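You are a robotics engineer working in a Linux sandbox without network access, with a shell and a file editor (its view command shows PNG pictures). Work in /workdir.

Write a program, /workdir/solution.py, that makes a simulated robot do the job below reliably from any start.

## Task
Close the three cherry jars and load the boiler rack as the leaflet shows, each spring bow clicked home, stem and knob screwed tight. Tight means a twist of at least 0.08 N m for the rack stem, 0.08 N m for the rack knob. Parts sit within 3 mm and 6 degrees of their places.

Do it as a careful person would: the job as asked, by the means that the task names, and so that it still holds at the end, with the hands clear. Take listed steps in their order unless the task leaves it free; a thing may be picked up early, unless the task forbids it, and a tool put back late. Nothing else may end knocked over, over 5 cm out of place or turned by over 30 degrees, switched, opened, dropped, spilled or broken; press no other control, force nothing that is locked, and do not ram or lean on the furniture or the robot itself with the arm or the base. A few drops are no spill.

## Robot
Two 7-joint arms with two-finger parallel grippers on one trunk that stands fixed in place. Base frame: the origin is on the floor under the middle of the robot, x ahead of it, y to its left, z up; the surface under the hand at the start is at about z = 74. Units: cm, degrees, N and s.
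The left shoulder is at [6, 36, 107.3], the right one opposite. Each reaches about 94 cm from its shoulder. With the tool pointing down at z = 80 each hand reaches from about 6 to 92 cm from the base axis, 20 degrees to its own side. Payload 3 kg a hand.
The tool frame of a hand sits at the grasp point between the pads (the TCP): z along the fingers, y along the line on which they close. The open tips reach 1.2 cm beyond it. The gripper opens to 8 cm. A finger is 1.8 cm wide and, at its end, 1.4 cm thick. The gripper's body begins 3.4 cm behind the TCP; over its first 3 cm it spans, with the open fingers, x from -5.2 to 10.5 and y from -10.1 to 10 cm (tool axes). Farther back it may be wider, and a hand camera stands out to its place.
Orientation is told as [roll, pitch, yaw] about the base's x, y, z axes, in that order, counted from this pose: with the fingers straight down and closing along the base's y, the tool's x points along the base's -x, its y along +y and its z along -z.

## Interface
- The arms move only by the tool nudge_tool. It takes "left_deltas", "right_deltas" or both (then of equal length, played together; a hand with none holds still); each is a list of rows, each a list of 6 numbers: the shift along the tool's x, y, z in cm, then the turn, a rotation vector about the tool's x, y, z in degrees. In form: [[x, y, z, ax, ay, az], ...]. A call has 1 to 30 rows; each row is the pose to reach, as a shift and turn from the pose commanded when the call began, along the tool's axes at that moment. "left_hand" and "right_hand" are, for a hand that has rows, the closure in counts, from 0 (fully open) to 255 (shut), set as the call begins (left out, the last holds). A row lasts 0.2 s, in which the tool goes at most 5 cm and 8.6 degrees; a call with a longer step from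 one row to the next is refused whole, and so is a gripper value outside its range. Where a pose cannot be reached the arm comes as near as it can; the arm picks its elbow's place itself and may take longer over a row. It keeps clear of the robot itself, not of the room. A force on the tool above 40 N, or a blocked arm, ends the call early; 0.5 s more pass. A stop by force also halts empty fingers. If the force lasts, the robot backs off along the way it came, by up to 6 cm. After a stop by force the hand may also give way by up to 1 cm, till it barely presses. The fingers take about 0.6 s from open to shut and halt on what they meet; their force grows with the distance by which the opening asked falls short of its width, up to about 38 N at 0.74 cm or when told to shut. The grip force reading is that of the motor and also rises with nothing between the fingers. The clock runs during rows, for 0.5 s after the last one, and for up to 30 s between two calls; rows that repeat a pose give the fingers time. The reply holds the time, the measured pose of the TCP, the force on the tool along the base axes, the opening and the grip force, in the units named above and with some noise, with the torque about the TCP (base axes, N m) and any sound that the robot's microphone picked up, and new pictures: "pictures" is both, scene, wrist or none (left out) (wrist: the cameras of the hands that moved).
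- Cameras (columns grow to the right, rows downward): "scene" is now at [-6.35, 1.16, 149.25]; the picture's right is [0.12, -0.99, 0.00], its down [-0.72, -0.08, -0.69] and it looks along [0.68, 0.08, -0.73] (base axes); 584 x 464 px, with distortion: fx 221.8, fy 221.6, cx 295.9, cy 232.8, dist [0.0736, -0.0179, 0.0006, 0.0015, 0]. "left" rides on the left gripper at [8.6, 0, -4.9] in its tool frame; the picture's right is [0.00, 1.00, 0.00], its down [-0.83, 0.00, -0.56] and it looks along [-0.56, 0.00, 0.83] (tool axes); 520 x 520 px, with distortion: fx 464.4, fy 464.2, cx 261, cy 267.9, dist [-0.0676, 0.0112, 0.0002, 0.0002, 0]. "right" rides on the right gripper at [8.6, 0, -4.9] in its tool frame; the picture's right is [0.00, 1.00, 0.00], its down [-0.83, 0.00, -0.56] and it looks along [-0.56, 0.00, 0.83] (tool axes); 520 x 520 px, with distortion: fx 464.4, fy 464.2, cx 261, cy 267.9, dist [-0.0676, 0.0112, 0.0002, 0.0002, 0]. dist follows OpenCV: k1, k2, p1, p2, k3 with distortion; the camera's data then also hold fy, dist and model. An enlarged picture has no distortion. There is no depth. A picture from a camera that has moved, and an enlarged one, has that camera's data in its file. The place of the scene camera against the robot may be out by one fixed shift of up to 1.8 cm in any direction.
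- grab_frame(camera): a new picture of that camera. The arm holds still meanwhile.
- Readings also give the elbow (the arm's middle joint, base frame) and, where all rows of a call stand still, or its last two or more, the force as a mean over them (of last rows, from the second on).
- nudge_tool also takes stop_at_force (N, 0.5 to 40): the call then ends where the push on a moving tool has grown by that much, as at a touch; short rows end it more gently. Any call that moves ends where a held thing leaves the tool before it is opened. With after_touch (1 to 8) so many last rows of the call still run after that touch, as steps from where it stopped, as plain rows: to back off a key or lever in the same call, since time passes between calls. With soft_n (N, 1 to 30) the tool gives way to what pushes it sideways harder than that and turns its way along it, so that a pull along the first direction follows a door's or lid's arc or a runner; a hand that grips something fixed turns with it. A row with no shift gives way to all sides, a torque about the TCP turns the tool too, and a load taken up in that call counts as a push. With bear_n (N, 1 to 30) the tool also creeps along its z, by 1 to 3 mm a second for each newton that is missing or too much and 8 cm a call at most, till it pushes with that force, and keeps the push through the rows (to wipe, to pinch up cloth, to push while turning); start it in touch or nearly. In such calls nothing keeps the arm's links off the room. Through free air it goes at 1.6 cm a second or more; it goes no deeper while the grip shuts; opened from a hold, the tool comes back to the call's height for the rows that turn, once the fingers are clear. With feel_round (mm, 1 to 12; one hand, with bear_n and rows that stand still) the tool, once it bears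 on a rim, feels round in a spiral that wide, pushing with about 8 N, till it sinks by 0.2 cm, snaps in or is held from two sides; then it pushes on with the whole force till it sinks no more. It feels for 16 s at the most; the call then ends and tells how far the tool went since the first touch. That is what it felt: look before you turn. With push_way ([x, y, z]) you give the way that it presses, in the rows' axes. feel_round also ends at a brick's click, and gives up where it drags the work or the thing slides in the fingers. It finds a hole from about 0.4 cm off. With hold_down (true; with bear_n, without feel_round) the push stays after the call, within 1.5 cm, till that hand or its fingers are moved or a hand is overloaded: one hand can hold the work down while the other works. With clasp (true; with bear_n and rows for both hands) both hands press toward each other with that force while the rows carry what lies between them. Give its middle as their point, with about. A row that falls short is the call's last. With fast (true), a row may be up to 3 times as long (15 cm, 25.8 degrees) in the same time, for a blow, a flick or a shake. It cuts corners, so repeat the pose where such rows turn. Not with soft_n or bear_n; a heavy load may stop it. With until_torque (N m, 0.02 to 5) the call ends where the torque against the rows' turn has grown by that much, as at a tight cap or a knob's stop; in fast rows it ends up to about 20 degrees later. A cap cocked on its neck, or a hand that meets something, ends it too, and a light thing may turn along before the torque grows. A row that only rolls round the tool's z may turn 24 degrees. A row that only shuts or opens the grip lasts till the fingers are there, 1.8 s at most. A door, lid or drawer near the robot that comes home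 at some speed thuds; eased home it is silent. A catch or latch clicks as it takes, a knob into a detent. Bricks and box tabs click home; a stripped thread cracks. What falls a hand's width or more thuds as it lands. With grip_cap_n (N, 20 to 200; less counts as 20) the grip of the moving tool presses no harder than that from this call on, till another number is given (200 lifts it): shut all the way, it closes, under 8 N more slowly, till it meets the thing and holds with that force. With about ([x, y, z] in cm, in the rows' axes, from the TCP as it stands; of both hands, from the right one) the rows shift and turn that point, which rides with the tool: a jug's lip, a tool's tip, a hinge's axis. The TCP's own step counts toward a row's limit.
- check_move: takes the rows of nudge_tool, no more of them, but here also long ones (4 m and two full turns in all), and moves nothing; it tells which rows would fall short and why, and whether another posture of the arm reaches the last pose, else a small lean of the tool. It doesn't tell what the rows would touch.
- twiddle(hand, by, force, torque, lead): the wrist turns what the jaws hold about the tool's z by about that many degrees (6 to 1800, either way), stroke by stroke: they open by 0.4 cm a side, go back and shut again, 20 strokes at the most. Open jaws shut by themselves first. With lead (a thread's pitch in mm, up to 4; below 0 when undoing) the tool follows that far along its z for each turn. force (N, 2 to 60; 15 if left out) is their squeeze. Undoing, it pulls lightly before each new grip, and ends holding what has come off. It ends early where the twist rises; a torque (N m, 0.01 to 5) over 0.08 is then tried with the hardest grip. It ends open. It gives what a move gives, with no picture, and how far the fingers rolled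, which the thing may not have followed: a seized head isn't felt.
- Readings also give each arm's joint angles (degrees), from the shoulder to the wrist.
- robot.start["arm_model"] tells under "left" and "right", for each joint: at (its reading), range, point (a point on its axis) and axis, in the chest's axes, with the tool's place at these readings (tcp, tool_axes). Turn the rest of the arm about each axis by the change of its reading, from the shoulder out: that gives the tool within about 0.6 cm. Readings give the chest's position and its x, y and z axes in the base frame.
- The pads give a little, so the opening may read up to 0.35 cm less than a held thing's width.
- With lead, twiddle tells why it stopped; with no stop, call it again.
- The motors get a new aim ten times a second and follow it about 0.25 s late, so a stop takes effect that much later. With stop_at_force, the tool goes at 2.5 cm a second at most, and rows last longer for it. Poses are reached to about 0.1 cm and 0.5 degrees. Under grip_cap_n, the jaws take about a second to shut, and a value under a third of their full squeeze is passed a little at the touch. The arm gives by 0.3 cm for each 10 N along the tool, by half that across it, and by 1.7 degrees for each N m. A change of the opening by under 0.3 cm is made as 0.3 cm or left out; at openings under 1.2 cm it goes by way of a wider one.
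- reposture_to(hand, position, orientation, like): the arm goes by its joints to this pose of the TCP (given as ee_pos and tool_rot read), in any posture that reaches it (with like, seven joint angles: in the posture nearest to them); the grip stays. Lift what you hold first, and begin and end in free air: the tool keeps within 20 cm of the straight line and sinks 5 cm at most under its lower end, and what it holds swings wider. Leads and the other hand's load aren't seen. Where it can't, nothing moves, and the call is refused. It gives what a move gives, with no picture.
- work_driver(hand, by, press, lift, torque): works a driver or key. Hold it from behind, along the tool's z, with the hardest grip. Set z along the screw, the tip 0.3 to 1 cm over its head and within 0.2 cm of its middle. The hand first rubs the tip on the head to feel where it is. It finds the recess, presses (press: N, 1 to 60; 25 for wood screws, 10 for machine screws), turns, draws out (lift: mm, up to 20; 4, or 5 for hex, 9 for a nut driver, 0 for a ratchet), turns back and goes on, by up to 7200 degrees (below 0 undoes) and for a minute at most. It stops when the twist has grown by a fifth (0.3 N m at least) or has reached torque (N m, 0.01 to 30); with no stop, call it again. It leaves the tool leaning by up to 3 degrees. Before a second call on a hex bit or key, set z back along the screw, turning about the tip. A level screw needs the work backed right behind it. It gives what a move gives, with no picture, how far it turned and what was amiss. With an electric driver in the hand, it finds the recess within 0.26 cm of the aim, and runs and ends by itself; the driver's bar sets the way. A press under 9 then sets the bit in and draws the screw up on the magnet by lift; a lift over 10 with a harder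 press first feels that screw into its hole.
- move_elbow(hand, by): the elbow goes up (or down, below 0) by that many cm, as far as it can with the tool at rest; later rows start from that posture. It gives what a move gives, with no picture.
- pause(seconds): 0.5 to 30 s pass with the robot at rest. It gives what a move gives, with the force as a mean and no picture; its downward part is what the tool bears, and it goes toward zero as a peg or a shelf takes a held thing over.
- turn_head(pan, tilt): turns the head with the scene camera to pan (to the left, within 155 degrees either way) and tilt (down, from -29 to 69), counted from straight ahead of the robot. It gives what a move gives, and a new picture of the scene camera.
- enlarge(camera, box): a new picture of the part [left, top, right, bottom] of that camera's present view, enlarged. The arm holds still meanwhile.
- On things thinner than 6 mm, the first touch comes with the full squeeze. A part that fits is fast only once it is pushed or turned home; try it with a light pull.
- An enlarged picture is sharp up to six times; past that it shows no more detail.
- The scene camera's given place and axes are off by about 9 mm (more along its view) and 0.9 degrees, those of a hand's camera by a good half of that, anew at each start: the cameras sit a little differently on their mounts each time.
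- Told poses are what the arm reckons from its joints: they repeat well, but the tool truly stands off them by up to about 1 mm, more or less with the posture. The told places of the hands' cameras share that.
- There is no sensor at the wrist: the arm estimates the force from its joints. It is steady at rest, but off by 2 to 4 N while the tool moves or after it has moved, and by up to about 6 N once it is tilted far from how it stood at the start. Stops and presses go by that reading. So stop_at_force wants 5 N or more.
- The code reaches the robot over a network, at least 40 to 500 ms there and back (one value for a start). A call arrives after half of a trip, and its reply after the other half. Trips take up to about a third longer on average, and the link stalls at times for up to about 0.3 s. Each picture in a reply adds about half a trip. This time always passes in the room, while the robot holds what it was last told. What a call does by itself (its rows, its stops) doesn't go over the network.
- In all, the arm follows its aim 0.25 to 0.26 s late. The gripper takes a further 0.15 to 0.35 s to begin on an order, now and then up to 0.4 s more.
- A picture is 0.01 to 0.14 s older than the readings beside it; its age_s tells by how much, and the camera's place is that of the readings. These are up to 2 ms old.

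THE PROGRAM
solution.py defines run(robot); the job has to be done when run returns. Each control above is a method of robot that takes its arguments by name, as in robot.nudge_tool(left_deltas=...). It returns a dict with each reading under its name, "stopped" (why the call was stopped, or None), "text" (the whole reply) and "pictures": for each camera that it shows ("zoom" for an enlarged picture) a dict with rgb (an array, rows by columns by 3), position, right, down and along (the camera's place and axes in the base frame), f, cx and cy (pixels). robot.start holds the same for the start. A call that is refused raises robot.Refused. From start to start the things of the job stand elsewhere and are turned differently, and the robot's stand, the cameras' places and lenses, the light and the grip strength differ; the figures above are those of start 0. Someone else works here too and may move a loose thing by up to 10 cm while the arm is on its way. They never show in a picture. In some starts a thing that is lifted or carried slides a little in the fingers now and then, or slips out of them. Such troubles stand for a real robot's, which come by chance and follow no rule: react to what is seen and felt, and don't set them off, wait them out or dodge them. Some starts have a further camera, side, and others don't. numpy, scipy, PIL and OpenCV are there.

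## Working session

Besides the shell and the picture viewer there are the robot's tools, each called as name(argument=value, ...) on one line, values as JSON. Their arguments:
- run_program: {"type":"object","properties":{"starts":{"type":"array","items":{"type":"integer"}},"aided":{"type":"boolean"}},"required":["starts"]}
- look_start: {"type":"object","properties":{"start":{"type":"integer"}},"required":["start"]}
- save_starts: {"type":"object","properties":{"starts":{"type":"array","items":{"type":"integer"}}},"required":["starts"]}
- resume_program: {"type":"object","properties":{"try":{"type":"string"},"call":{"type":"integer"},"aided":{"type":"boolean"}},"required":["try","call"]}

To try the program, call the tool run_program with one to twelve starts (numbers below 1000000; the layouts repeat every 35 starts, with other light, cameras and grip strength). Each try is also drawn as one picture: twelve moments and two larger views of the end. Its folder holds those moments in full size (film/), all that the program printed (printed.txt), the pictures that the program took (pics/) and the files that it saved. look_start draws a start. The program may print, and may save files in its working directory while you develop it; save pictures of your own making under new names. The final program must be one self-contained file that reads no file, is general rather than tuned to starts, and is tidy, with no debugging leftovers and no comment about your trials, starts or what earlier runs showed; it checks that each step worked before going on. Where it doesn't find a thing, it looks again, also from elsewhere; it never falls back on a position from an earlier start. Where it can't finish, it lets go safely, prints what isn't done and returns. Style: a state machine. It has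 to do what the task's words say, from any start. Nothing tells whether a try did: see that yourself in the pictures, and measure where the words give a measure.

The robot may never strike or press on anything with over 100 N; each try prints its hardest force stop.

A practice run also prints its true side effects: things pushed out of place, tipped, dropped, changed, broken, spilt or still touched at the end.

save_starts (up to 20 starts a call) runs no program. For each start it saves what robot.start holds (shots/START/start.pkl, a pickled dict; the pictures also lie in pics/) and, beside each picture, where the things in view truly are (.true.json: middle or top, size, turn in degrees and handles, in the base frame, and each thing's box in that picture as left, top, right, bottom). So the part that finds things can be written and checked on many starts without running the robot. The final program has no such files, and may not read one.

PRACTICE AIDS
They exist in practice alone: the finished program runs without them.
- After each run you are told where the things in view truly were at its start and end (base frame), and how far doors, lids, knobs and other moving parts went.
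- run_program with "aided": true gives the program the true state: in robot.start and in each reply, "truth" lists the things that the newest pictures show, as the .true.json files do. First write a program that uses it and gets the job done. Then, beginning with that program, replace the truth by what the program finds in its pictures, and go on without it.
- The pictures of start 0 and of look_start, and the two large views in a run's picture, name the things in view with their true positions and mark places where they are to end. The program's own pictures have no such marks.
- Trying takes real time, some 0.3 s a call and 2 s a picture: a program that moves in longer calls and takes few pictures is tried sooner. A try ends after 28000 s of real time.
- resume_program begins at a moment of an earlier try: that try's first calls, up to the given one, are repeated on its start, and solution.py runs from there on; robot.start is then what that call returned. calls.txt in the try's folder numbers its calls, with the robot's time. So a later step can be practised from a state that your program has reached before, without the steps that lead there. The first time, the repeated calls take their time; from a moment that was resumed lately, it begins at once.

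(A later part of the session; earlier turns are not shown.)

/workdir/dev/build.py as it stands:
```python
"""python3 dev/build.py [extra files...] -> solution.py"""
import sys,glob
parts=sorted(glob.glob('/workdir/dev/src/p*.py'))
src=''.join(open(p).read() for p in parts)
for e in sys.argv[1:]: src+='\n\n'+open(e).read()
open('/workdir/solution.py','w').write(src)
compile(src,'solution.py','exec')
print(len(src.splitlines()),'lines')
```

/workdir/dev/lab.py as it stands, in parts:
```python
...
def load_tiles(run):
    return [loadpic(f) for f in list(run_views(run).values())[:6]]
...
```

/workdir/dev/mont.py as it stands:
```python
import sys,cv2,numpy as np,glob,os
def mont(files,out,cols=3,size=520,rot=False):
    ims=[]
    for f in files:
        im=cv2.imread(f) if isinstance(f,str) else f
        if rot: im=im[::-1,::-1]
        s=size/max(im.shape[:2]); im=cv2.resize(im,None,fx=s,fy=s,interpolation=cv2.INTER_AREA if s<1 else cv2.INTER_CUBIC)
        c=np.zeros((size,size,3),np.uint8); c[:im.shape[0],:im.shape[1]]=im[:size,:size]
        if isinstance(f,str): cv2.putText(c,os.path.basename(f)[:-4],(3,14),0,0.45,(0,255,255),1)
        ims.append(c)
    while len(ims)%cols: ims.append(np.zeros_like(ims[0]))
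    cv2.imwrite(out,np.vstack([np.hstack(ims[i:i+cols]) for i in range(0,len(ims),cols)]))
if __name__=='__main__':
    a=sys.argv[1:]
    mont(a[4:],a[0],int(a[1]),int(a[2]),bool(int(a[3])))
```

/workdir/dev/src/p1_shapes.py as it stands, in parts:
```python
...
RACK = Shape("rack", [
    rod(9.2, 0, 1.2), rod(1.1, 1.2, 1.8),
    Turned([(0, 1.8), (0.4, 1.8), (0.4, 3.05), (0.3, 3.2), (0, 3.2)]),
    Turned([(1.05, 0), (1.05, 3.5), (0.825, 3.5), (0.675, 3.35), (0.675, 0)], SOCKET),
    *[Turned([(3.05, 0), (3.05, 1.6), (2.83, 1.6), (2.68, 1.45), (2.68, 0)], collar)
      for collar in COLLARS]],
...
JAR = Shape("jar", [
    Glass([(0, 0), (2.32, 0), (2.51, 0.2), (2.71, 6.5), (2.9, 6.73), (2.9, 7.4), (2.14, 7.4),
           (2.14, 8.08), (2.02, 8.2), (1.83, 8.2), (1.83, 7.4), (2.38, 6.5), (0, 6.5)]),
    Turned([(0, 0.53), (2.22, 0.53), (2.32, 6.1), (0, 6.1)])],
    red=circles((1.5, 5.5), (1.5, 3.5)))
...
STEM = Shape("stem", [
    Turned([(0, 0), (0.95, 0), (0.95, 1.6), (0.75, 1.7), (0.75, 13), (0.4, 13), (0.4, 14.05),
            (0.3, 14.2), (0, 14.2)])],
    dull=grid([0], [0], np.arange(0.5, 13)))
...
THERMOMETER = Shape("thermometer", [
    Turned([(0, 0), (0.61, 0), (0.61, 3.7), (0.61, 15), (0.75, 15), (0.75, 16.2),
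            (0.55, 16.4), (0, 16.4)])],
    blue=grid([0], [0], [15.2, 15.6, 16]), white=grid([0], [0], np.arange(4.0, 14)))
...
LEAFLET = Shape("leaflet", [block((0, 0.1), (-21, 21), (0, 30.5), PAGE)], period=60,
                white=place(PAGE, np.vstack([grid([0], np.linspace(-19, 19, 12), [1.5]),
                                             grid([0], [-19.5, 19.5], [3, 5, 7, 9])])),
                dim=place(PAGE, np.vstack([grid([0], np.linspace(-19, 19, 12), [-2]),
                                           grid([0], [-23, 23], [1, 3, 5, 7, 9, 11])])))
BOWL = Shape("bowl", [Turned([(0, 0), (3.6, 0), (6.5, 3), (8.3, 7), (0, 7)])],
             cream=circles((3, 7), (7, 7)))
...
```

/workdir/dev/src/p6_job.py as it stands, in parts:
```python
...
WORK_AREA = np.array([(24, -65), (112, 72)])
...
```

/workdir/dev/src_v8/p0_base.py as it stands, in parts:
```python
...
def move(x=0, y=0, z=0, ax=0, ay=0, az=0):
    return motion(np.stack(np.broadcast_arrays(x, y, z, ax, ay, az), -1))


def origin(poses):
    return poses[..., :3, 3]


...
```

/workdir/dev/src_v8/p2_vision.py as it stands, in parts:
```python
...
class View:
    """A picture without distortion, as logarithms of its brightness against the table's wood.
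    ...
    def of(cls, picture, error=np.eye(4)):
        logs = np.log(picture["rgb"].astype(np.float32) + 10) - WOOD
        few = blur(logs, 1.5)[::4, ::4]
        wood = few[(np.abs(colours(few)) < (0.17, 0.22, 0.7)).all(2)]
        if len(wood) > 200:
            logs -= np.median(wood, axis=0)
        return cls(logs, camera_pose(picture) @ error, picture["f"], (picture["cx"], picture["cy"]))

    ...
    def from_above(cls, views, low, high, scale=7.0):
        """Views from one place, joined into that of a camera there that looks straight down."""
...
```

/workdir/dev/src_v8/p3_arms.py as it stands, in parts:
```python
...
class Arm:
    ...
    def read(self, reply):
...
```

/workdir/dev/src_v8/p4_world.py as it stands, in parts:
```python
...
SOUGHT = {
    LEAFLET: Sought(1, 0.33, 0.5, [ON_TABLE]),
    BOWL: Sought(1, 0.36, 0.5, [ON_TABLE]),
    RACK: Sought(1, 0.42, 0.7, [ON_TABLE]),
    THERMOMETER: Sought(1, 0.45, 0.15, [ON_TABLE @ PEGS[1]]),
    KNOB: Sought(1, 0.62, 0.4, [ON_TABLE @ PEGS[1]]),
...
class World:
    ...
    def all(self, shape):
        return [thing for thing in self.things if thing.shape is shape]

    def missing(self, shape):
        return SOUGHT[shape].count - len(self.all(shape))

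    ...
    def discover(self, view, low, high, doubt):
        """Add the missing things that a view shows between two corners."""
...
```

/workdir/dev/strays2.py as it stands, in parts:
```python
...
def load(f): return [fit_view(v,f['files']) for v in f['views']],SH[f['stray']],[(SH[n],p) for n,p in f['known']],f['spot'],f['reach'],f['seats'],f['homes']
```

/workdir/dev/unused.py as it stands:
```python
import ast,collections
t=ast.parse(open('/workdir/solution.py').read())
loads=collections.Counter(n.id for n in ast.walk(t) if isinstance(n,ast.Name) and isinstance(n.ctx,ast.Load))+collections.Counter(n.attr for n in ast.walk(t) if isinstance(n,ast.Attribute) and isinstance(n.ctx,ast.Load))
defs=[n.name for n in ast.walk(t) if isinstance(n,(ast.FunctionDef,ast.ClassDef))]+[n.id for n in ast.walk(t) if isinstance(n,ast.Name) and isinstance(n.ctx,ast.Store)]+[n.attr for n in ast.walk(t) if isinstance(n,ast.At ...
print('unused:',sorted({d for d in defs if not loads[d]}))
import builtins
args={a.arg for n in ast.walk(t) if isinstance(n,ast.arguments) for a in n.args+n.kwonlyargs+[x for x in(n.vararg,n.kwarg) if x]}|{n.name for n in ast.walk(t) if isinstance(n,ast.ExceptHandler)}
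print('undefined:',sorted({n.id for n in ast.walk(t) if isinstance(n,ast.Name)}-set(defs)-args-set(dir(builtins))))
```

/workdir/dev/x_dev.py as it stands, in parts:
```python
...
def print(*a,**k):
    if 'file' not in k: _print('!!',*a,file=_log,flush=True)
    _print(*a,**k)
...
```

```bash
cat /tmp/bash_jobs.1000/f3bca7e2b1f3/stdout /tmp/bash_jobs.1000/f3bca7e2b1f3/stderr
```

```text
041_start210 87 stem [66.9  38.72 74.88] old 36.5 57 new 36.5 57 left pushes 1 4.2s
041_start210 110 stem [70.23 41.7  74.89] old 11.8 56 new 29.8 56 left pushes 0 3.3s
041_start210 155 stem [ 42.71 -20.17  74.88] old 0.2 30 new 0.2 30 left pushes 0 0.7s
041_start210 246 thermometer [63.35 27.99 74.46] old 15.9 69 new 33.9 69 left pushes 6 2.6s
041_start210 275 thermometer [63.38 26.06 74.54] old 38.7 47 new 56.7 47 left pushes 2 2.8s
041_start210 298 thermometer [59.45 21.56 74.45] old 1.3 55 new 1.3 55 left pushes 0 1.6s
041_start210 337 thermometer [70.77 50.79 74.53] old 0.2 55 new 0.2 55 left pushes 0 0.8s
041_start213 95 stem [62.83 30.61 75.01] old 28.6 58 new 41.0 44 left pushes 2 2.9s
041_start213 117 stem [61.45 36.51 75.33] old 6.2 56 new 24.2 56 left pushes 0 2.9s
041_start213 148 stem [60.63 35.92 75.25] old 7.2 56 new 25.2 56 left pushes 0 3.3s
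041_start213 179 stem [59.34 34.75 74.91] old 6.9 56 new 23.7 55 left pushes 0 2.3s
041_start213 216 stem [56.82 34.71 74.87] old 24.1 56 new 42.1 56 left pushes 0 1.6s
041_start215 86 stem [74.82 37.09 74.92] old 31.8 32 new 49.8 32 left pushes 2 3.3s
041_start215 108 stem [73.2  43.13 75.27] old 3.9 55 new 3.9 55 left pushes 0 1.2s
041_start215 150 stem [31.5  23.05 74.91] old 0.7 55 new 0.7 55 right pushes 0 0.9s
041_start215 223 thermometer [59.29 34.79 74.66] old 3.8 65 new 3.8 65 left pushes 0 1.1s
041_start215 263 thermometer [29.52 21.58 74.52] old 0.7 65 new 0.7 65 right pushes 0 0.9s
041_start224 93 stem [62.41 24.35 74.87] old 36.8 38 new 54.8 38 left pushes 1 3.2s
041_start224 121 stem [64.14 30.27 74.87] old 4.8 55 new 4.8 55 left pushes 0 1.0s
041_start224 162 stem [41.    4.57 74.84] old 2.5 20 new 2.5 20 right pushes 0 1.4s
041_start224 205 stem [45.34 24.09 74.88] old 0.4 0 new 0.4 0 right pushes 0 2.5s
041_start224 279 thermometer [71.66 24.03 74.56] old 18.9 43 new 26.2 64 left pushes 5 5.6s
041_start224 304 thermometer [69.66 19.99 74.48] old 14.7 28 new 32.7 28 left pushes 2 5.6s
041_start224 346 thermometer [53.45 -1.43 74.54] old 0.8 25 new 0.8 25 left pushes 0 2.1s
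041_start227 91 stem [64.98 25.26 74.83] old 8.8 30 new 8.8 30 left pushes 0 3.2s
041_start227 130 stem [ 36.36 -14.67  74.97] old 1.0 30 new 1.0 30 left pushes 0 1.3s
041_start227 351 thermometer [ 44.92 -38.65  74.18] old inf 0 new inf 0 left pushes 0 2.1s
041_start233 84 stem [70.84 39.78 74.81] old 32.2 45 new 32.2 45 left pushes 2 4.4s
041_start233 113 stem [71.38 45.78 74.87] old 34.1 39 new 52.1 39 left pushes 4 3.2s
041_start233 135 stem [65.83 43.58 74.99] old 2.9 30 new 2.9 30 left pushes 0 1.6s
041_start233 172 stem [40.97 20.65 74.88] old 0.3 35 new 0.3 35 right pushes 0 0.9s
041_start233 274 thermometer [81.7  27.41 74.48] old 6.9 52 new 6.9 52 left pushes 0 2.5s
041_start233 317 thermometer [ 45.61 -20.08  74.56] old 0.2 15 new 0.2 15 left pushes 0 1.3s
```

```bash
cd /workdir; python3 dev/build.py; python3 dev/unused.py; awk 'length>100' solution.py | head; grep -n "RODS" solution.py; cp solution.py dev/final_b.py; df -h /workdir | tail -1; du -sh runs
```

```text
2189 lines
unused: ['_']
undefined: []
321:RODS = (STEM, THERMOMETER)
857:    if shape in RODS and lean(pose) > 87 and rise < 0.8:  # lower than anything it could lie on
1496:        if seat.base and part.shape in (JAR, *RODS):
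1574:            if part.shape in RODS:  # a rod swings wide as it turns square to the pads
1976:        sway = 8 if part.shape in RODS and lean(part.pose) < 30 else 0
/dev/vda        252G  7.5G   74G  10% /
5.8G	runs
```

run_program(starts=[25,26,27,28,29,30,31,32])

```text
start 25: the program ran to its end; ended at 1526 s after 467 calls; force stops 0; side effects: none; picture: runs/042_start25/film.png
truly, at the start (base frame, cm): boiler rack middle [68.6, 10.5, 76.3], turned -116.0 degrees; cherry jar middle [50.5, 24.5, 78.1], turned 11.0 degrees; rubber ring middle [59.8, -12.2, 76.5], turned 163.0 degrees; glass lid middle [68.4, -14.8, 77.0], turned -107.0 degrees; cherry jar middle [80.0, 54.9, 78.1], turned 143.0 degrees; rubber ring middle [57.4, -20.4, 76.5], turned 163.0 degrees; glass lid middle [65.9, -23.0, 77.0], turned -107.0 degrees; cherry jar middle [63.5, 39.0, 78.1], turned 65.0 degrees; rubber ring middle [54.9, -28.5, 76.5], turned 163.0 degrees; glass lid middle [63.4, -31.1, 77.0], turned -107.0 degrees; boiler thermometer middle [77.6, 44.5, 84.2], turned -104.0 degrees; spring bow middle [80.2, -34.8, 74.6], turned 35.0 degrees; spring bow middle [78.5, -12.0, 76.7], turned 0.0 degrees; spring bow middle [86.6, -18.9, 74.6], turned -46.0 degrees; rack stem middle [74.1, 31.0, 83.1], turned -104.0 degrees; rack knob middle [75.8, 37.8, 78.1], turned -104.0 degrees
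truly, at the end (base frame, cm): boiler rack middle [68.5, 10.5, 76.3], turned -116.0 degrees; cherry jar middle [64.0, 7.4, 79.3], turned -22.0 degrees; rubber ring middle [63.6, 7.1, 82.7], turned -146.0 degrees; glass lid middle [68.3, 16.0, 83.4], turned -146.0 degrees; cherry jar middle [68.3, 16.0, 79.3], turned 20.0 degrees; rubber ring middle [74.1, 7.7, 82.7], turned -26.0 degrees; glass lid middle [64.0, 7.4, 83.4], turned -116.0 degrees; cherry jar middle [73.7, 8.0, 79.3], turned 54.0 degrees; rubber ring middle [68.2, 16.4, 82.7], turned 96.0 degrees; glass lid middle [73.7, 8.0, 83.4], turned 118.0 degrees; boiler thermometer middle [69.1, 3.1, 83.4], turned -48.0 degrees; spring bow middle [73.7, 8.0, 83.3], turned 64.0 degrees; spring bow middle [64.0, 7.4, 83.3], turned -56.0 degrees; spring bow middle [68.3, 16.0, 83.3], turned 5.0 degrees; rack stem middle [68.5, 10.5, 82.9], turned -9.0 degrees; rack knob middle [68.5, 10.5, 90.9], turned -141.0 degrees
The jars are closed, the rack is loaded.

start 26: the program ran to its end; ended at 1477 s after 485 calls; force stops 0; side effects: none; picture: runs/042_start26/film.png
truly, at the start (base frame, cm): boiler rack middle [44.0, 24.3, 76.3], turned 65.0 degrees; cherry jar middle [59.5, 57.9, 78.1], turned -23.0 degrees; rubber ring middle [47.0, -8.7, 76.5], turned -165.0 degrees; glass lid middle [55.5, -6.3, 77.0], turned -75.0 degrees; cherry jar middle [47.2, 42.9, 78.1], turned 62.0 degrees; rubber ring middle [49.2, -16.9, 76.5], turned -165.0 degrees; glass lid middle [57.8, -14.5, 77.0], turned -75.0 degrees; cherry jar middle [77.9, 53.4, 78.1], turned -99.0 degrees; rubber ring middle [51.5, -25.1, 76.5], turned -165.0 degrees; glass lid middle [60.1, -22.7, 77.0], turned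 -75.0 degrees; boiler thermometer middle [63.6, 42.0, 84.2], turned -88.0 degrees; spring bow middle [83.5, -18.7, 74.6], turned -119.0 degrees; spring bow middle [69.5, 6.5, 74.6], turned 71.0 degrees; spring bow middle [73.0, 16.6, 74.6], turned 106.0 degrees; rack stem middle [64.1, 28.0, 83.1], turned -88.0 degrees; rack knob middle [63.8, 35.0, 78.1], turned -88.0 degrees
truly, at the end (base frame, cm): boiler rack middle [44.0, 24.3, 76.3], turned 65.0 degrees; cherry jar middle [44.6, 18.9, 79.3], turned -138.0 degrees; rubber ring middle [38.5, 27.0, 82.7], turned 155.0 degrees; glass lid middle [44.6, 18.8, 83.4], turned -144.0 degrees; cherry jar middle [39.0, 26.8, 79.3], turned 30.0 degrees; rubber ring middle [44.7, 18.4, 82.7], turned -85.0 degrees; glass lid middle [39.0, 26.8, 83.4], turned 111.0 degrees; cherry jar middle [48.7, 27.6, 79.3], turned 124.0 degrees; rubber ring middle [49.1, 27.8, 82.7], turned 35.0 degrees; glass lid middle [48.7, 27.5, 83.4], turned 178.0 degrees; boiler thermometer middle [43.4, 31.6, 83.4], turned 151.0 degrees; spring bow middle [48.7, 27.6, 83.3], turned 125.0 degrees; spring bow middle [44.6, 18.9, 83.3], turned -175.0 degrees; spring bow middle [39.0, 26.8, 83.3], turned -115.0 degrees; rack stem middle [44.0, 24.3, 82.9], turned 8.0 degrees; rack knob middle [44.0, 24.3, 90.9], turned 11.0 degrees
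The jars are closed, the rack is loaded.

start 27: the program ran to its end; ended at 1807 s after 555 calls; force stops 0; side effects: none; picture: runs/042_start27/film.png
truly, at the start (base frame, cm): boiler rack middle [60.2, 0.8, 76.3], turned -84.0 degrees; cherry jar middle [44.8, -1.0, 78.1], turned -99.0 degrees; rubber ring middle [48.2, -16.6, 76.5], turned 170.0 degrees; glass lid middle [57.0, -18.1, 77.0], turned -100.0 degrees; cherry jar middle [54.4, 19.0, 78.1], turned -132.0 degrees; rubber ring middle [46.8, -25.0, 76.5], turned 170.0 degrees; glass lid middle [55.5, -26.5, 77.0], turned -100.0 degrees; cherry jar middle [41.9, 16.2, 78.1], turned -52.0 degrees; rubber ring middle [45.3, -33.3, 76.5], turned 170.0 degrees; glass lid middle [54.1, -34.9, 77.0], turned -100.0 degrees; boiler thermometer middle [66.9, 29.6, 84.2], turned -94.0 degrees; spring bow middle [74.6, -17.3, 74.6], turned 89.0 degrees; spring bow middle [80.9, -32.5, 74.6], turned -175.0 degrees; spring bow middle [41.7, -45.2, 74.6], turned -49.0 degrees; rack stem middle [65.9, 15.7, 83.1], turned -94.0 degrees; rack knob middle [66.4, 22.6, 78.1], turned -94.0 degrees
truly, at the end (base frame, cm): boiler rack middle [60.2, 0.8, 76.3], turned -84.0 degrees; cherry jar middle [58.0, -4.5, 79.3], turned 57.0 degrees; rubber ring middle [56.8, 5.7, 82.7], turned 127.0 degrees; glass lid middle [58.0, -4.5, 83.4], turned 27.0 degrees; cherry jar middle [65.9, 1.3, 79.3], turned 58.0 degrees; rubber ring middle [57.8, -4.9, 82.7], turned -113.0 degrees; glass lid middle [65.8, 1.3, 83.4], turned 36.0 degrees; cherry jar middle [57.0, 5.3, 79.3], turned 75.0 degrees; rubber ring middle [66.4, 1.4, 82.7], turned 6.0 degrees; glass lid middle [57.0, 5.3, 83.4],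 turned 32.0 degrees; boiler thermometer middle [64.4, -5.1, 83.4], turned 68.0 degrees; spring bow middle [65.9, 1.3, 83.3], turned 96.0 degrees; spring bow middle [58.0, -4.5, 83.3], turned -24.0 degrees; spring bow middle [57.0, 5.3, 83.3], turned 36.0 degrees; rack stem middle [60.2, 0.8, 82.9], turned 144.0 degrees; rack knob middle [60.2, 0.8, 90.9], turned 162.0 degrees
locate: the jar isn't where it was
insert: the stem didn't go home
insert: the stem didn't go home
The jars are closed, the rack is loaded.

start 28: the program ran to its end; ended at 1751 s after 539 calls; force stops 0; side effects: none; picture: runs/042_start28/film.png
truly, at the start (base frame, cm): boiler rack middle [48.1, 11.7, 76.3], turned 105.0 degrees; cherry jar middle [56.6, 39.9, 78.1], turned 86.0 degrees; rubber ring middle [44.4, -11.5, 76.5], turned -169.0 degrees; glass lid middle [53.1, -9.9, 77.0], turned -79.0 degrees; cherry jar middle [37.4, 28.4, 78.1], turned -76.0 degrees; rubber ring middle [46.0, -19.9, 76.5], turned -169.0 degrees; glass lid middle [54.7, -18.2, 77.0], turned -79.0 degrees; cherry jar middle [53.4, 57.5, 78.1], turned -64.0 degrees; rubber ring middle [47.6, -28.2, 76.5], turned -169.0 degrees; glass lid middle [56.3, -26.6, 77.0], turned -79.0 degrees; boiler thermometer middle [73.1, 43.8, 84.2], turned -96.0 degrees; spring bow middle [79.6, 4.2, 74.6], turned -60.0 degrees; spring bow middle [69.2, 19.5, 74.6], turned 27.0 degrees; spring bow middle [70.8, -28.2, 74.6], turned -15.0 degrees; rack stem middle [71.6, 29.9, 83.1], turned -96.0 degrees; rack knob middle [72.3, 36.8, 78.1], turned -96.0 degrees
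truly, at the end (base frame, cm): boiler rack middle [48.1, 11.7, 76.3], turned 105.0 degrees; cherry jar middle [49.8, 17.1, 79.3], turned 123.0 degrees; rubber ring middle [49.9, 17.6, 82.7], turned 74.0 degrees; glass lid middle [49.8, 17.2, 83.4], turned 180.0 degrees; cherry jar middle [42.8, 10.3, 79.3], turned 74.0 degrees; rubber ring middle [42.4, 10.2, 82.7], turned -165.0 degrees; glass lid middle [52.1, 7.7, 83.4], turned -110.0 degrees; cherry jar middle [52.2, 7.7, 79.3], turned -110.0 degrees; rubber ring middle [52.6, 7.3, 82.7], turned -46.0 degrees; glass lid middle [42.9, 10.3, 83.4], turned 146.0 degrees; boiler thermometer middle [43.0, 16.9, 83.4], turned -180.0 degrees; spring bow middle [49.8, 17.1, 83.3], turned 165.0 degrees; spring bow middle [52.2, 7.7, 83.3], turned -136.0 degrees; spring bow middle [42.8, 10.3, 83.3], turned -75.0 degrees; rack stem middle [48.1, 11.7, 82.9], turned -89.0 degrees; rack knob middle [48.1, 11.7, 90.9], turned -160.0 degrees
The jars are closed, the rack is loaded.

start 29: the program ran to its end; ended at 1547 s after 514 calls; force stops 0; side effects: none; picture: runs/042_start29/film.png
truly, at the start (base frame, cm): boiler rack middle [68.9, -5.4, 76.3], turned -98.0 degrees; cherry jar middle [52.1, 1.2, 78.1], turned 173.0 degrees; rubber ring middle [53.8, -23.5, 76.5], turned 180.0 degrees; glass lid middle [62.7, -23.5, 77.0], turned -90.0 degrees; cherry jar middle [41.7, -1.5, 78.1], turned 31.0 degrees; rubber ring middle [53.8, -32.0, 76.5], turned 180.0 degrees; glass lid middle [62.7, -32.0, 77.0], turned -90.0 degrees; cherry jar middle [57.0, 14.1, 78.1], turned -164.0 degrees; rubber ring middle [53.8, -40.5, 76.5], turned 180.0 degrees; glass lid middle [62.7, -40.5, 77.0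], turned -90.0 degrees; boiler thermometer middle [72.8, 27.6, 84.2], turned -82.0 degrees; spring bow middle [44.0, -15.6, 74.6], turned -29.0 degrees; spring bow middle [72.4, -46.1, 74.6], turned -6.0 degrees; spring bow middle [84.9, -22.7, 74.6], turned -160.0 degrees; rack stem middle [74.7, 13.7, 83.1], turned -82.0 degrees; rack knob middle [73.7, 20.6, 78.1], turned -82.0 degrees
truly, at the end (base frame, cm): boiler rack middle [68.9, -5.3, 76.3], turned -98.0 degrees; cherry jar middle [74.5, -6.0, 79.3], turned 0.0 degrees; rubber ring middle [65.3, -10.1, 82.7], turned -128.0 degrees; glass lid middle [66.9, -0.2, 83.4], turned 45.0 degrees; cherry jar middle [65.5, -9.7, 79.3], turned 69.0 degrees; rubber ring middle [66.7, 0.2, 82.7], turned 112.0 degrees; glass lid middle [74.5, -6.1, 83.4], turned -83.0 degrees; cherry jar middle [66.9, -0.2, 79.3], turned 98.0 degrees; rubber ring middle [75.0, -6.1, 82.7], turned -9.0 degrees; glass lid middle [65.6, -9.7, 83.4], turned -7.0 degrees; boiler thermometer middle [71.6, -12.2, 83.4], turned 10.0 degrees; spring bow middle [74.5, -6.0, 83.3], turned 82.0 degrees; spring bow middle [66.9, -0.2, 83.3], turned 22.0 degrees; spring bow middle [65.5, -9.7, 83.3], turned -38.0 degrees; rack stem middle [68.9, -5.3, 82.9], turned -21.0 degrees; rack knob middle [68.9, -5.3, 90.9], turned -165.0 degrees
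grasp: stopped in row 6 (right hand): the held thing left the tool; the commanded pose is now the measured one
The jars are closed, the rack is loaded.

start 30: the program ran to its end; ended at 551 s after 180 calls; force stops 0; side effects: none; picture: runs/042_start30/film.png
truly, at the start (base frame, cm): boiler rack middle [58.8, 7.4, 76.3], turned -153.0 degrees; cherry jar middle [55.4, 43.7, 78.1], turned -74.0 degrees; rubber ring middle [58.2, -12.6, 76.5], turned 171.0 degrees; glass lid middle [67.0, -14.0, 77.0], turned -99.0 degrees; cherry jar middle [77.2, 46.9, 78.1], turned 118.0 degrees; rubber ring middle [56.9, -21.0, 76.5], turned 171.0 degrees; glass lid middle [65.7, -22.4, 77.0], turned -99.0 degrees; cherry jar middle [93.6, 31.9, 78.1], turned -157.0 degrees; rubber ring middle [55.6, -29.4, 76.5], turned 171.0 degrees; glass lid middle [64.4, -30.8, 77.0], turned -99.0 degrees; boiler thermometer middle [76.3, 35.3, 84.2], turned -89.0 degrees; spring bow middle [88.7, -29.0, 74.6], turned -9.0 degrees; spring bow middle [74.8, -42.8, 74.6], turned 119.0 degrees; spring bow middle [82.1, 0.3, 74.6], turned 158.0 degrees; rack stem middle [76.5, 21.3, 83.1], turned -89.0 degrees; rack knob middle [76.4, 28.3, 78.1], turned -89.0 degrees
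truly, at the end (base frame, cm): boiler rack middle [58.8, 7.4, 76.3], turned -153.0 degrees; cherry jar middle [61.9, 12.1, 79.3], turned -69.0 degrees; rubber ring middle [58.2, -12.6, 76.5], turned 171.0 degrees; glass lid middle [67.0, -14.0, 77.0], turned -99.0 degrees; cherry jar middle [61.5, 2.4, 79.3], turned -133.0 degrees; rubber ring middle [56.9, -21.0, 76.5], turned 171.0 degrees; glass lid middle [65.7, -22.4, 77.0], turned -99.0 degrees; cherry jar middle [93.6, 31.9, 78.1], turned -157.0 degrees; rubber ring middle [55.6, -29.4, 76.5], turned 171.0 degrees; glass lid middle [64.4, -30.8, 77.0], turned -99.0 degrees; boiler thermometer middle [76.3, 35.3, 84.2], turned -89.0 degrees; spring bow middle [39.6, 23.7, 74.6], turned 138.0 degrees; spring bow middle [74.8, -42.8, 74.6], turned 119.0 degrees; spring bow middle [39.6, -23.7, 74.6], turned 42.0 degrees; rack stem middle [76.5, 21.3, 83.1], turned -89.0 degrees; rack knob middle [76.4, 28.3, 78.1], turned -89.0 degrees
No hand can get a jar to its place.
Not in place: 1 x jar, 3 x ring, 3 x lid, 3 x bow, 1 x stem, 1 x knob, 1 x thermometer.

start 31: the program ran to its end; ended at 297 s after 104 calls; force stops 0; side effects: none; picture: runs/042_start31/film.png
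truly, at the start (base frame, cm): boiler rack middle [46.1, -3.9, 76.3], turned -14.0 degrees; cherry jar middle [88.6, 23.2, 78.1], turned -130.0 degrees; rubber ring middle [54.9, -28.4, 76.5], turned -176.0 degrees; glass lid middle [63.8, -27.7, 77.0], turned -86.0 degrees; cherry jar middle [65.1, -5.0, 78.1], turned -76.0 degrees; rubber ring middle [55.5, -36.8, 76.5], turned -176.0 degrees; glass lid middle [64.4, -36.1, 77.0], turned -86.0 degrees; cherry jar middle [38.2, 26.1, 78.1], turned -40.0 degrees; rubber ring middle [56.2, -45.3, 76.5], turned -176.0 degrees; glass lid middle [65.1, -44.6, 77.0], turned -86.0 degrees; boiler thermometer middle [77.9, 23.6, 84.2], turned -96.0 degrees; spring bow middle [65.8, 11.4, 74.6], turned 32.0 degrees; spring bow middle [76.3, -0.8, 74.6], turned -160.0 degrees; spring bow middle [82.0, -41.0, 74.6], turned 38.0 degrees; rack stem middle [76.3, 9.7, 83.1], turned -96.0 degrees; rack knob middle [77.1, 16.6, 78.1], turned -96.0 degrees
truly, at the end (base frame, cm): boiler rack middle [46.1, -3.9, 76.3], turned -14.0 degrees; cherry jar middle [88.6, 23.2, 78.1], turned -130.0 degrees; rubber ring middle [54.9, -28.4, 76.5], turned -176.0 degrees; glass lid middle [63.8, -27.7, 77.0], turned -86.0 degrees; cherry jar middle [50.2, -7.8, 79.3], turned 119.0 degrees; rubber ring middle [55.5, -36.8, 76.5], turned -176.0 degrees; cherry jar middle [47.6, 1.6, 79.3], turned -129.0 degrees; rubber ring middle [56.2, -45.3, 76.5], turned -176.0 degrees; glass lid middle [65.1, -44.6, 77.0], turned -86.0 degrees; boiler thermometer middle [77.9, 23.6, 84.2], turned -96.0 degrees; spring bow middle [65.8, 11.4, 74.6], turned 32.0 degrees; spring bow middle [76.3, -0.8, 74.6], turned -160.0 degrees; spring bow middle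 [82.0, -41.0, 74.6], turned 38.0 degrees; rack stem middle [76.3, 9.7, 83.1], turned -96.0 degrees; rack knob middle [77.1, 16.6, 78.1], turned -96.0 degrees
No hand can get a jar to its place.
Not in place: 1 x jar, 3 x ring, 3 x lid, 3 x bow, 1 x stem, 1 x knob, 1 x thermometer.

start 32: the program ran to its end; ended at 1650 s after 530 calls; force stops 0; side effects: none; picture: runs/042_start32/film.png
truly, at the start (base frame, cm): boiler rack middle [69.0, 15.0, 76.3], turned -90.0 degrees; cherry jar middle [49.6, 12.7, 78.1], turned -78.0 degrees; rubber ring middle [58.6, -5.7, 76.5], turned 173.0 degrees; glass lid middle [67.4, -6.8, 77.0], turned -97.0 degrees; cherry jar middle [61.0, 32.8, 78.1], turned 171.0 degrees; rubber ring middle [57.5, -14.1, 76.5], turned 173.0 degrees; glass lid middle [66.4, -15.3, 77.0], turned -97.0 degrees; cherry jar middle [50.1, 27.3, 78.1], turned -163.0 degrees; rubber ring middle [56.5, -22.6, 76.5], turned 173.0 degrees; glass lid middle [65.3, -23.7, 77.0], turned -97.0 degrees; boiler thermometer middle [78.2, 45.6, 84.2], turned -122.0 degrees; spring bow middle [83.1, 19.8, 74.6], turned 113.0 degrees; spring bow middle [48.9, 3.4, 74.6], turned -179.0 degrees; spring bow middle [88.3, -22.6, 74.6], turned -172.0 degrees; rack stem middle [70.8, 33.7, 83.1], turned -122.0 degrees; rack knob middle [74.5, 39.6, 78.1], turned -122.0 degrees
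truly, at the end (base frame, cm): boiler rack middle [69.0, 14.9, 76.3], turned -90.0 degrees; cherry jar middle [66.3, 10.2, 79.3], turned 10.0 degrees; rubber ring middle [66.1, 9.7, 82.7], turned -119.0 degrees; glass lid middle [66.3, 19.8, 83.4], turned -129.0 degrees; cherry jar middle [66.3, 19.8, 79.3], turned 119.0 degrees; rubber ring middle [66.1, 20.2, 82.7], turned 119.0 degrees; glass lid middle [74.7, 14.9, 83.4], turned -77.0 degrees; cherry jar middle [74.7, 14.9, 79.3], turned -126.0 degrees; rubber ring middle [75.2, 14.9, 82.7], turned 1.0 degrees; glass lid middle [66.3, 10.2, 83.4], turned 164.0 degrees; boiler thermometer middle [72.7, 8.7, 83.4], turned -7.0 degrees; spring bow middle [66.3, 10.2, 83.3], turned 149.0 degrees; spring bow middle [66.3, 19.8, 83.3], turned 30.0 degrees; spring bow middle [74.7, 14.9, 83.3], turned 90.0 degrees; rack stem middle [69.0, 14.9, 82.9], turned 93.0 degrees; rack knob middle [69.0, 14.9, 90.9], turned 167.0 degrees
The jars are closed, the rack is loaded.
```

View /workdir/runs/042_start30/film.png

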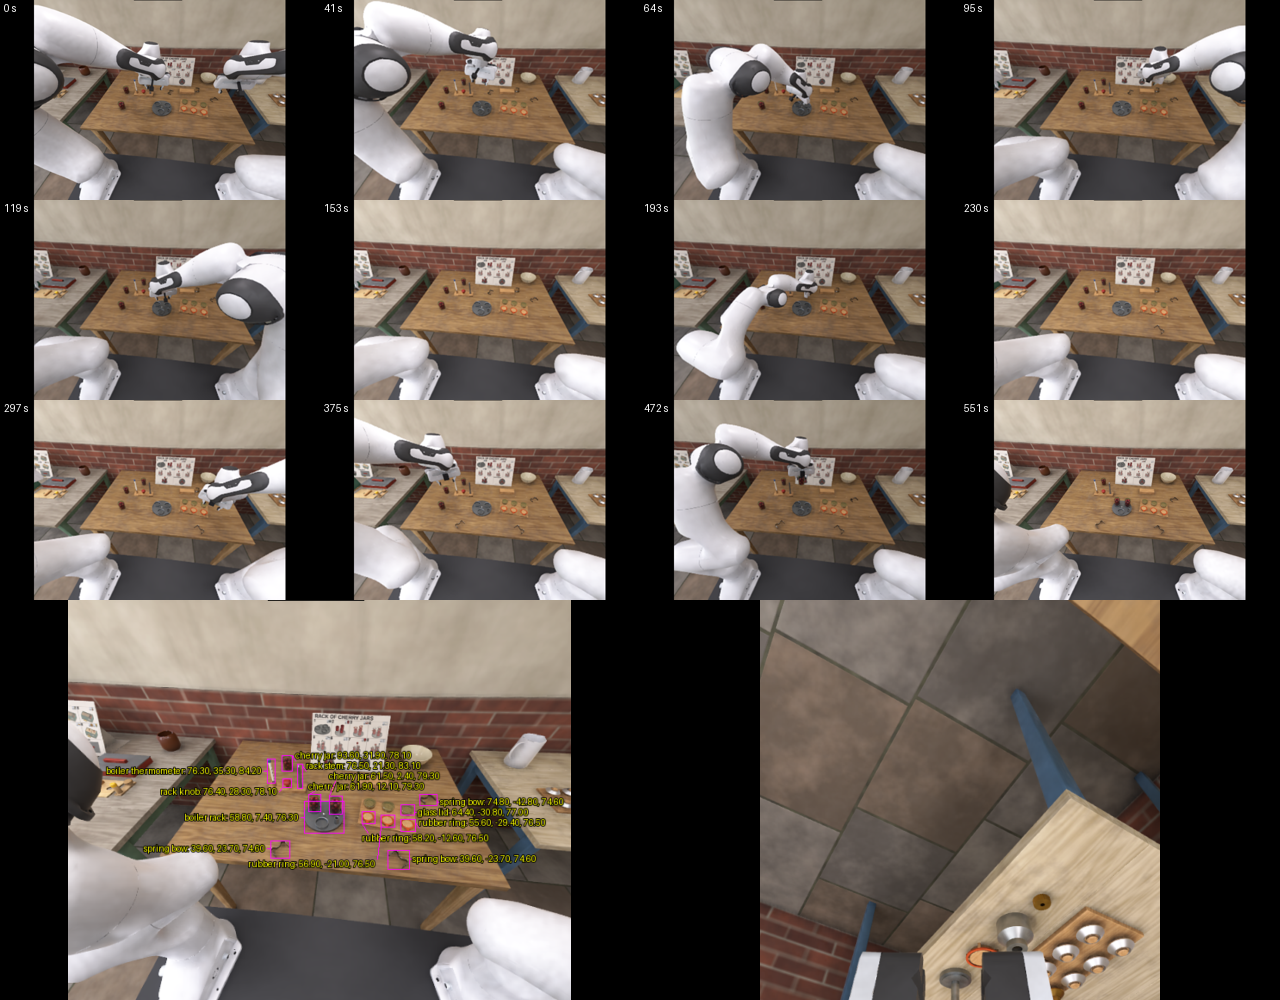

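View /workdir/runs/042_start31/film.png

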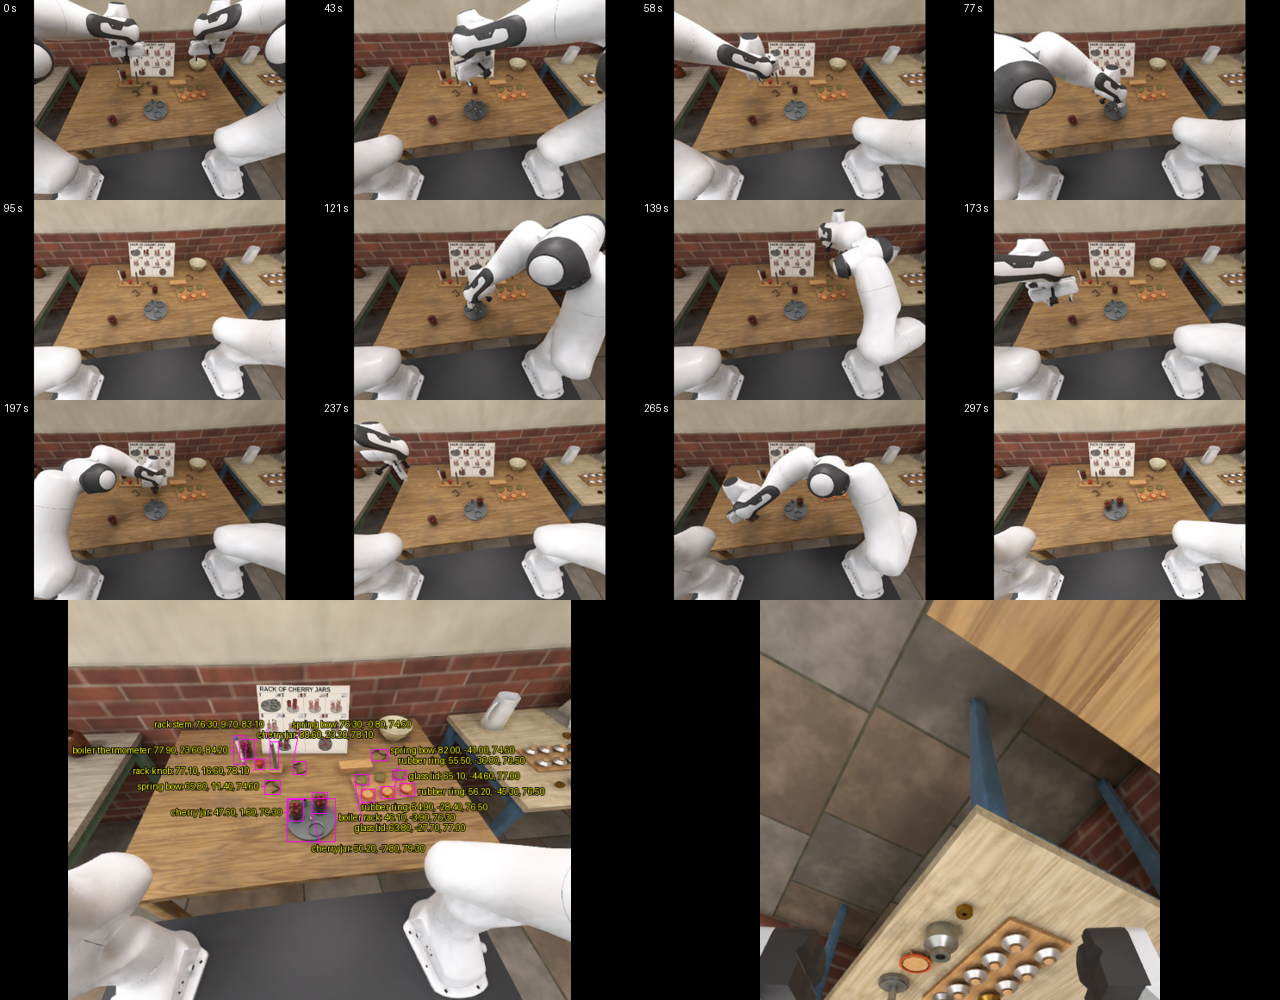

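```bash
cd /workdir; ls runs/042_start30; head -30 runs/042_start30/calls.txt; cat dev/plansim.py
```

```text
calls.txt
film
film.png
pics
printed.txt
solution.py
1 5.1 s nudge_tool
2 8.8 s nudge_tool
3 8.9 s grab_frame
4 9.1 s enlarge
5 9.4 s enlarge
6 9.6 s enlarge
7 9.9 s enlarge
8 10.2 s enlarge
9 10.5 s enlarge
10 41.1 s nudge_tool
11 41.2 s enlarge
12 46.6 s nudge_tool
13 50.2 s nudge_tool
14 50.4 s enlarge
15 54.7 s nudge_tool
16 54.8 s enlarge
17 59.0 s nudge_tool
18 59.2 s enlarge
19 64.4 s nudge_tool
20 64.5 s enlarge
21 72.8 s nudge_tool
22 73.0 s enlarge
23 78.0 s nudge_tool
24 78.1 s enlarge
25 85.4 s nudge_tool
26 90.3 s nudge_tool
27 94.9 s nudge_tool
28 98.0 s nudge_tool
29 98.1 s enlarge
30 102.5 s nudge_tool
exec(open('/workdir/dev/lab.py').read())
Ws=pickle.load(open('/workdir/dev/worlds20.pkl','rb'))
def world_of(r):
    _,arms=load_world(r); W=World(); W.things=[Thing(SH[n],p,min(d,.3)) for n,p,d in Ws[r]]
    for a in arms: a.pose=a.aim=a.park; a.roll=a.mid_roll+a.posture(a.park).roll
    P=Planner(W,arms)
    if W.missing(JAR): W.things.append(Thing(JAR,move(45,40,74),.1))
    P.table=load_table(r) if r!='032_start47' else View.from_above([View.of(p) for p in load_tiles(r)],WORK_AREA[0]-[4,10],WORK_AREA[1]+[38,13])
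    return W,P
def sim(W,P):
    out=[]; t0=time.time()
    for k in range(30):
        sh=next((s for s in STEPS if any(not p.done for p in W.all(s))),None)
        if sh is None: break
        plan=P.plan([p for p in W.all(sh) if not p.done])
        tag=plan.part.shape.name[:1]+plan.arm.name[0].upper()
        if np.isinf(plan.cost):
            out.append(f'!!{sh.name}@{origin(plan.part.pose)[:2].round()}'); plan.part.done=True; plan.part.pose=move(0,0,0); continue
        part=plan.part; tilt=lean(plan.entry)
        part.carrier,part.local=plan.arm,inv(plan.grasp)
        if plan.then:
            try: m,tk=P.meeting(plan)
            except Snag: out.append('!!MEET '+sh.name); part.carrier=None; part.done=True; part.pose=move(0,0,0); continue
            c=sum(W.effort(e.arm,(m@e.grasp)[None],8)[0] for e in (plan,tk))
            if c>2: tag+=f'(meet{c:.0f})'
            cost=plan.cost; plan=tk._replace(cost=cost); part.carrier,part.local=plan.arm,inv(plan.grasp)
        seat=P.best_spin(plan); part.carrier=None; part.pose=seat.pose
        if seat.base: part.attach(seat.base); part.done=True
        else: tag='['+tag+']'
        if plan.cost>3.5 or not seat.base: out.append(f'{tag}{plan.cost:.0f}'+(f'/{tilt:.0f}' if tilt>1 else ''))
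    return ' '.join(out)+f'  ({time.time()-t0:.0f}s)'
def shove(W,t,rng):
    tree=cKDTree(np.vstack([o.points()[:,:2] for o in W.things if o is not t])); p0=t.pose; mid=t.middle()
    for _ in range(200):
        a=rng.uniform(0,6.283); d=rng.uniform(6,10); t.pose=move(*(mid+[d*np.cos(a),d*np.sin(a),0]),az=rng.uniform(-20,20))@move(*-mid)@p0
        if tree.query(t.points()[:,:2])[0].min()>1.0: return
    t.pose=p0
if __name__=='__main__':
    for r in SURVEYS[int(sys.argv[1])::2]:
      for k in range(int(sys.argv[2]),int(sys.argv[3])):
        W,P=world_of(r); rng=np.random.default_rng(k*100+int(r[-2:])); tag=''
        if k:
            ts=[W.all(RACK)[0],W.all(JAR)[k%3],W.all(BOW)[k%2]]
            for t in ts: shove(W,t,rng)
            tag=' '.join(str(origin(t.pose)[:2].round().astype(int)) for t in ts)
        print(r[-2:],tag,sim(W,P).replace(' rL4','').replace(' rR4',''),flush=True)
```

```bash
cd /workdir; cat > dev/mkworlds.py <<'E'
"""worlds for layouts 20-32 from the survey tiles of unlogged runs; dev/worlds_new.pkl"""
exec(open('/workdir/dev/lab.py').read())
RACKS={25:(68.6,10.5),26:(44,24.3),27:(60.2,.8),28:(48.1,11.7),29:(68.9,-5.4),30:(58.8,7.4),31:(46.1,-3.9),32:(69,15)}
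out={}
for s in map(int,sys.argv[1:]):
    r=f'042_start{s}'
    T=View.from_above([View.of(p) for p in load_tiles(r)],WORK_AREA[0]-[4,10],WORK_AREA[1]+[38,13])
    W=World(); W.discover(T,*WORK_AREA,doubt=.1)
    sh=move(*(np.array(RACKS[s])-origin(W.all(RACK)[0].pose)[:2]))
    T.camera=sh@T.camera
    for t in W.things: t.pose=sh@t.pose
    print(s,'missing',[k.name for k in SOUGHT if W.missing(k)],[(t.shape.name,origin(t.pose)[:2].round(1)) for t in W.things if t.shape in (JAR,LEAFLET,THERMOMETER,STEM,BOWL)],flush=True)
    pickle.dump(([(t.shape.name,t.pose,t.doubt) for t in W.things],(T.logs.astype(np.float16),T.camera,T.focal,T.centre)),open(f'dev/world{s}.pkl','wb'))
E
python3 dev/mkworlds.py 30 31 25 26 27 28 29 32; python3 - <<'E'
exec(open('/workdir/dev/lab.py').read())
Ws=pickle.load(open('/workdir/dev/worlds20.pkl','rb'))
for r,w in Ws.items():
    print(r[-2:],[tuple(origin(p)[:2].round().astype(int).tolist()) for n,p,d in w if n=='jar'],[tuple(origin(p)[:2].round().astype(int).tolist()) for n,p,d in w if n in('thermometer','stem')])
E
```

```text
30 missing [] [('leaflet', array([95.7, -2.2])), ('bowl', array([106.1, -41.6])), ('thermometer', array([75.7, 34.7])), ('stem', array([76.1, 20.9])), ('jar', array([93.1, 31.4])), ('jar', array([55.4, 43.1])), ('jar', array([76.9, 46.1]))]
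31 missing [] [('leaflet', array([87.3, -3.8])), ('bowl', array([ 95.8, -50.4])), ('thermometer', array([77.1, 23.2])), ('stem', array([75.6,  9.6])), ('jar', array([87.9, 23.2])), ('jar', array([38.2, 25.4])), ('jar', array([64.6, -4.9]))]
25 missing [] [('leaflet', array([86.4, 22.4])), ('bowl', array([101.4, -36.4])), ('thermometer', array([77.9, 44.9])), ('stem', array([74.3, 31.1])), ('jar', array([63.7, 39.1])), ('jar', array([50.5, 24.3])), ('jar', array([80.4, 55.5]))]
26 missing [] [('leaflet', array([87.9, 22.5])), ('bowl', array([ 96.4, -31.7])), ('thermometer', array([63.5, 42. ])), ('stem', array([64.1, 28. ])), ('jar', array([47.3, 42.9])), ('jar', array([59.6, 58. ])), ('jar', array([78.1, 53.5]))]
27 missing [] [('leaflet', array([82.6, -6.4])), ('bowl', array([ 91.4, -46.5])), ('thermometer', array([67.3, 30. ])), ('stem', array([66.1, 15.8])), ('jar', array([44.8, -1.1])), ('jar', array([41.8, 16.1])), ('jar', array([54.5, 19.1]))]
28 missing [] [('leaflet', array([87.6,  3.8])), ('bowl', array([ 96.6, -36.7])), ('thermometer', array([72.2, 43.1])), ('stem', array([71.2, 29.6])), ('jar', array([37.4, 28.3])), ('jar', array([56.3, 39.4])), ('jar', array([53. , 56.6]))]
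29 missing [] [('leaflet', array([87.6,  4.2])), ('bowl', array([ 96.7, -52.2])), ('thermometer', array([72.6, 27.3])), ('stem', array([74.8, 13.5])), ('jar', array([41.6, -1.3])), ('jar', array([57., 14.])), ('jar', array([52.1,  1.2]))]
32 missing [] [('leaflet', array([89.9,  9.1])), ('bowl', array([101.6, -29.9])), ('thermometer', array([77. , 44.8])), ('stem', array([70.4, 33.3])), ('jar', array([50.3, 26.6])), ('jar', array([50. , 12.3])), ('jar', array([60.7, 32.2]))]
35 [(53, 35), (41, 16), (42, 39)] [(72, 38), (66, 25)]
36 [(55, 39), (63, 28), (82, 29)] [(74, 36), (74, 23)]
37 [(39, 20), (60, 30), (68, 24)] [(76, 25), (76, 11)]
38 [(31, 19), (46, 37), (45, 52)] [(54, 43), (58, 30)]
39 [(77, 16), (77, 32), (41, 17)] [(61, 30), (57, 17)]
40 [(46, 14), (53, 41), (81, 48)] [(67, 50), (70, 36)]
41 [(75, 8), (74, 19), (63, 43)] [(76, 50), (76, 36)]
42 [(51, 32), (76, 9), (86, 34)] [(73, 39), (75, 25)]
43 [(49, 26), (64, 35), (65, 20)] [(82, 35), (77, 22)]
44 [(53, 35), (58, 25), (69, 38)] [(87, 35), (83, 22)]
45 [(44, 35), (39, 51), (33, 42)] [(69, 43), (64, 30)]
46 [(56, 12), (54, 39), (79, 41)] [(74, 26), (70, 13)]
47 [(58, 23), (46, 8)] [(72, 35), (73, 22)]
48 [(53, 28), (61, 47), (79, 61)] [(74, 49), (75, 35)]
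49 [(46, 38), (45, 12), (37, 32)] [(69, 37), (67, 24)]
50 [(77, 21), (76, 30), (68, 49)] [(63, 37), (66, 23)]
51 [(53, 37), (82, 59), (42, 42)] [(67, 48), (70, 34)]
52 [(41, 22), (41, 2), (62, 34)] [(74, 40), (78, 27)]
53 [(76, 4), (71, 37), (44, 14)] [(65, 27), (69, 14)]
54 [(49, 26), (56, 38), (75, 24)] [(65, 37), (65, 23)]
```

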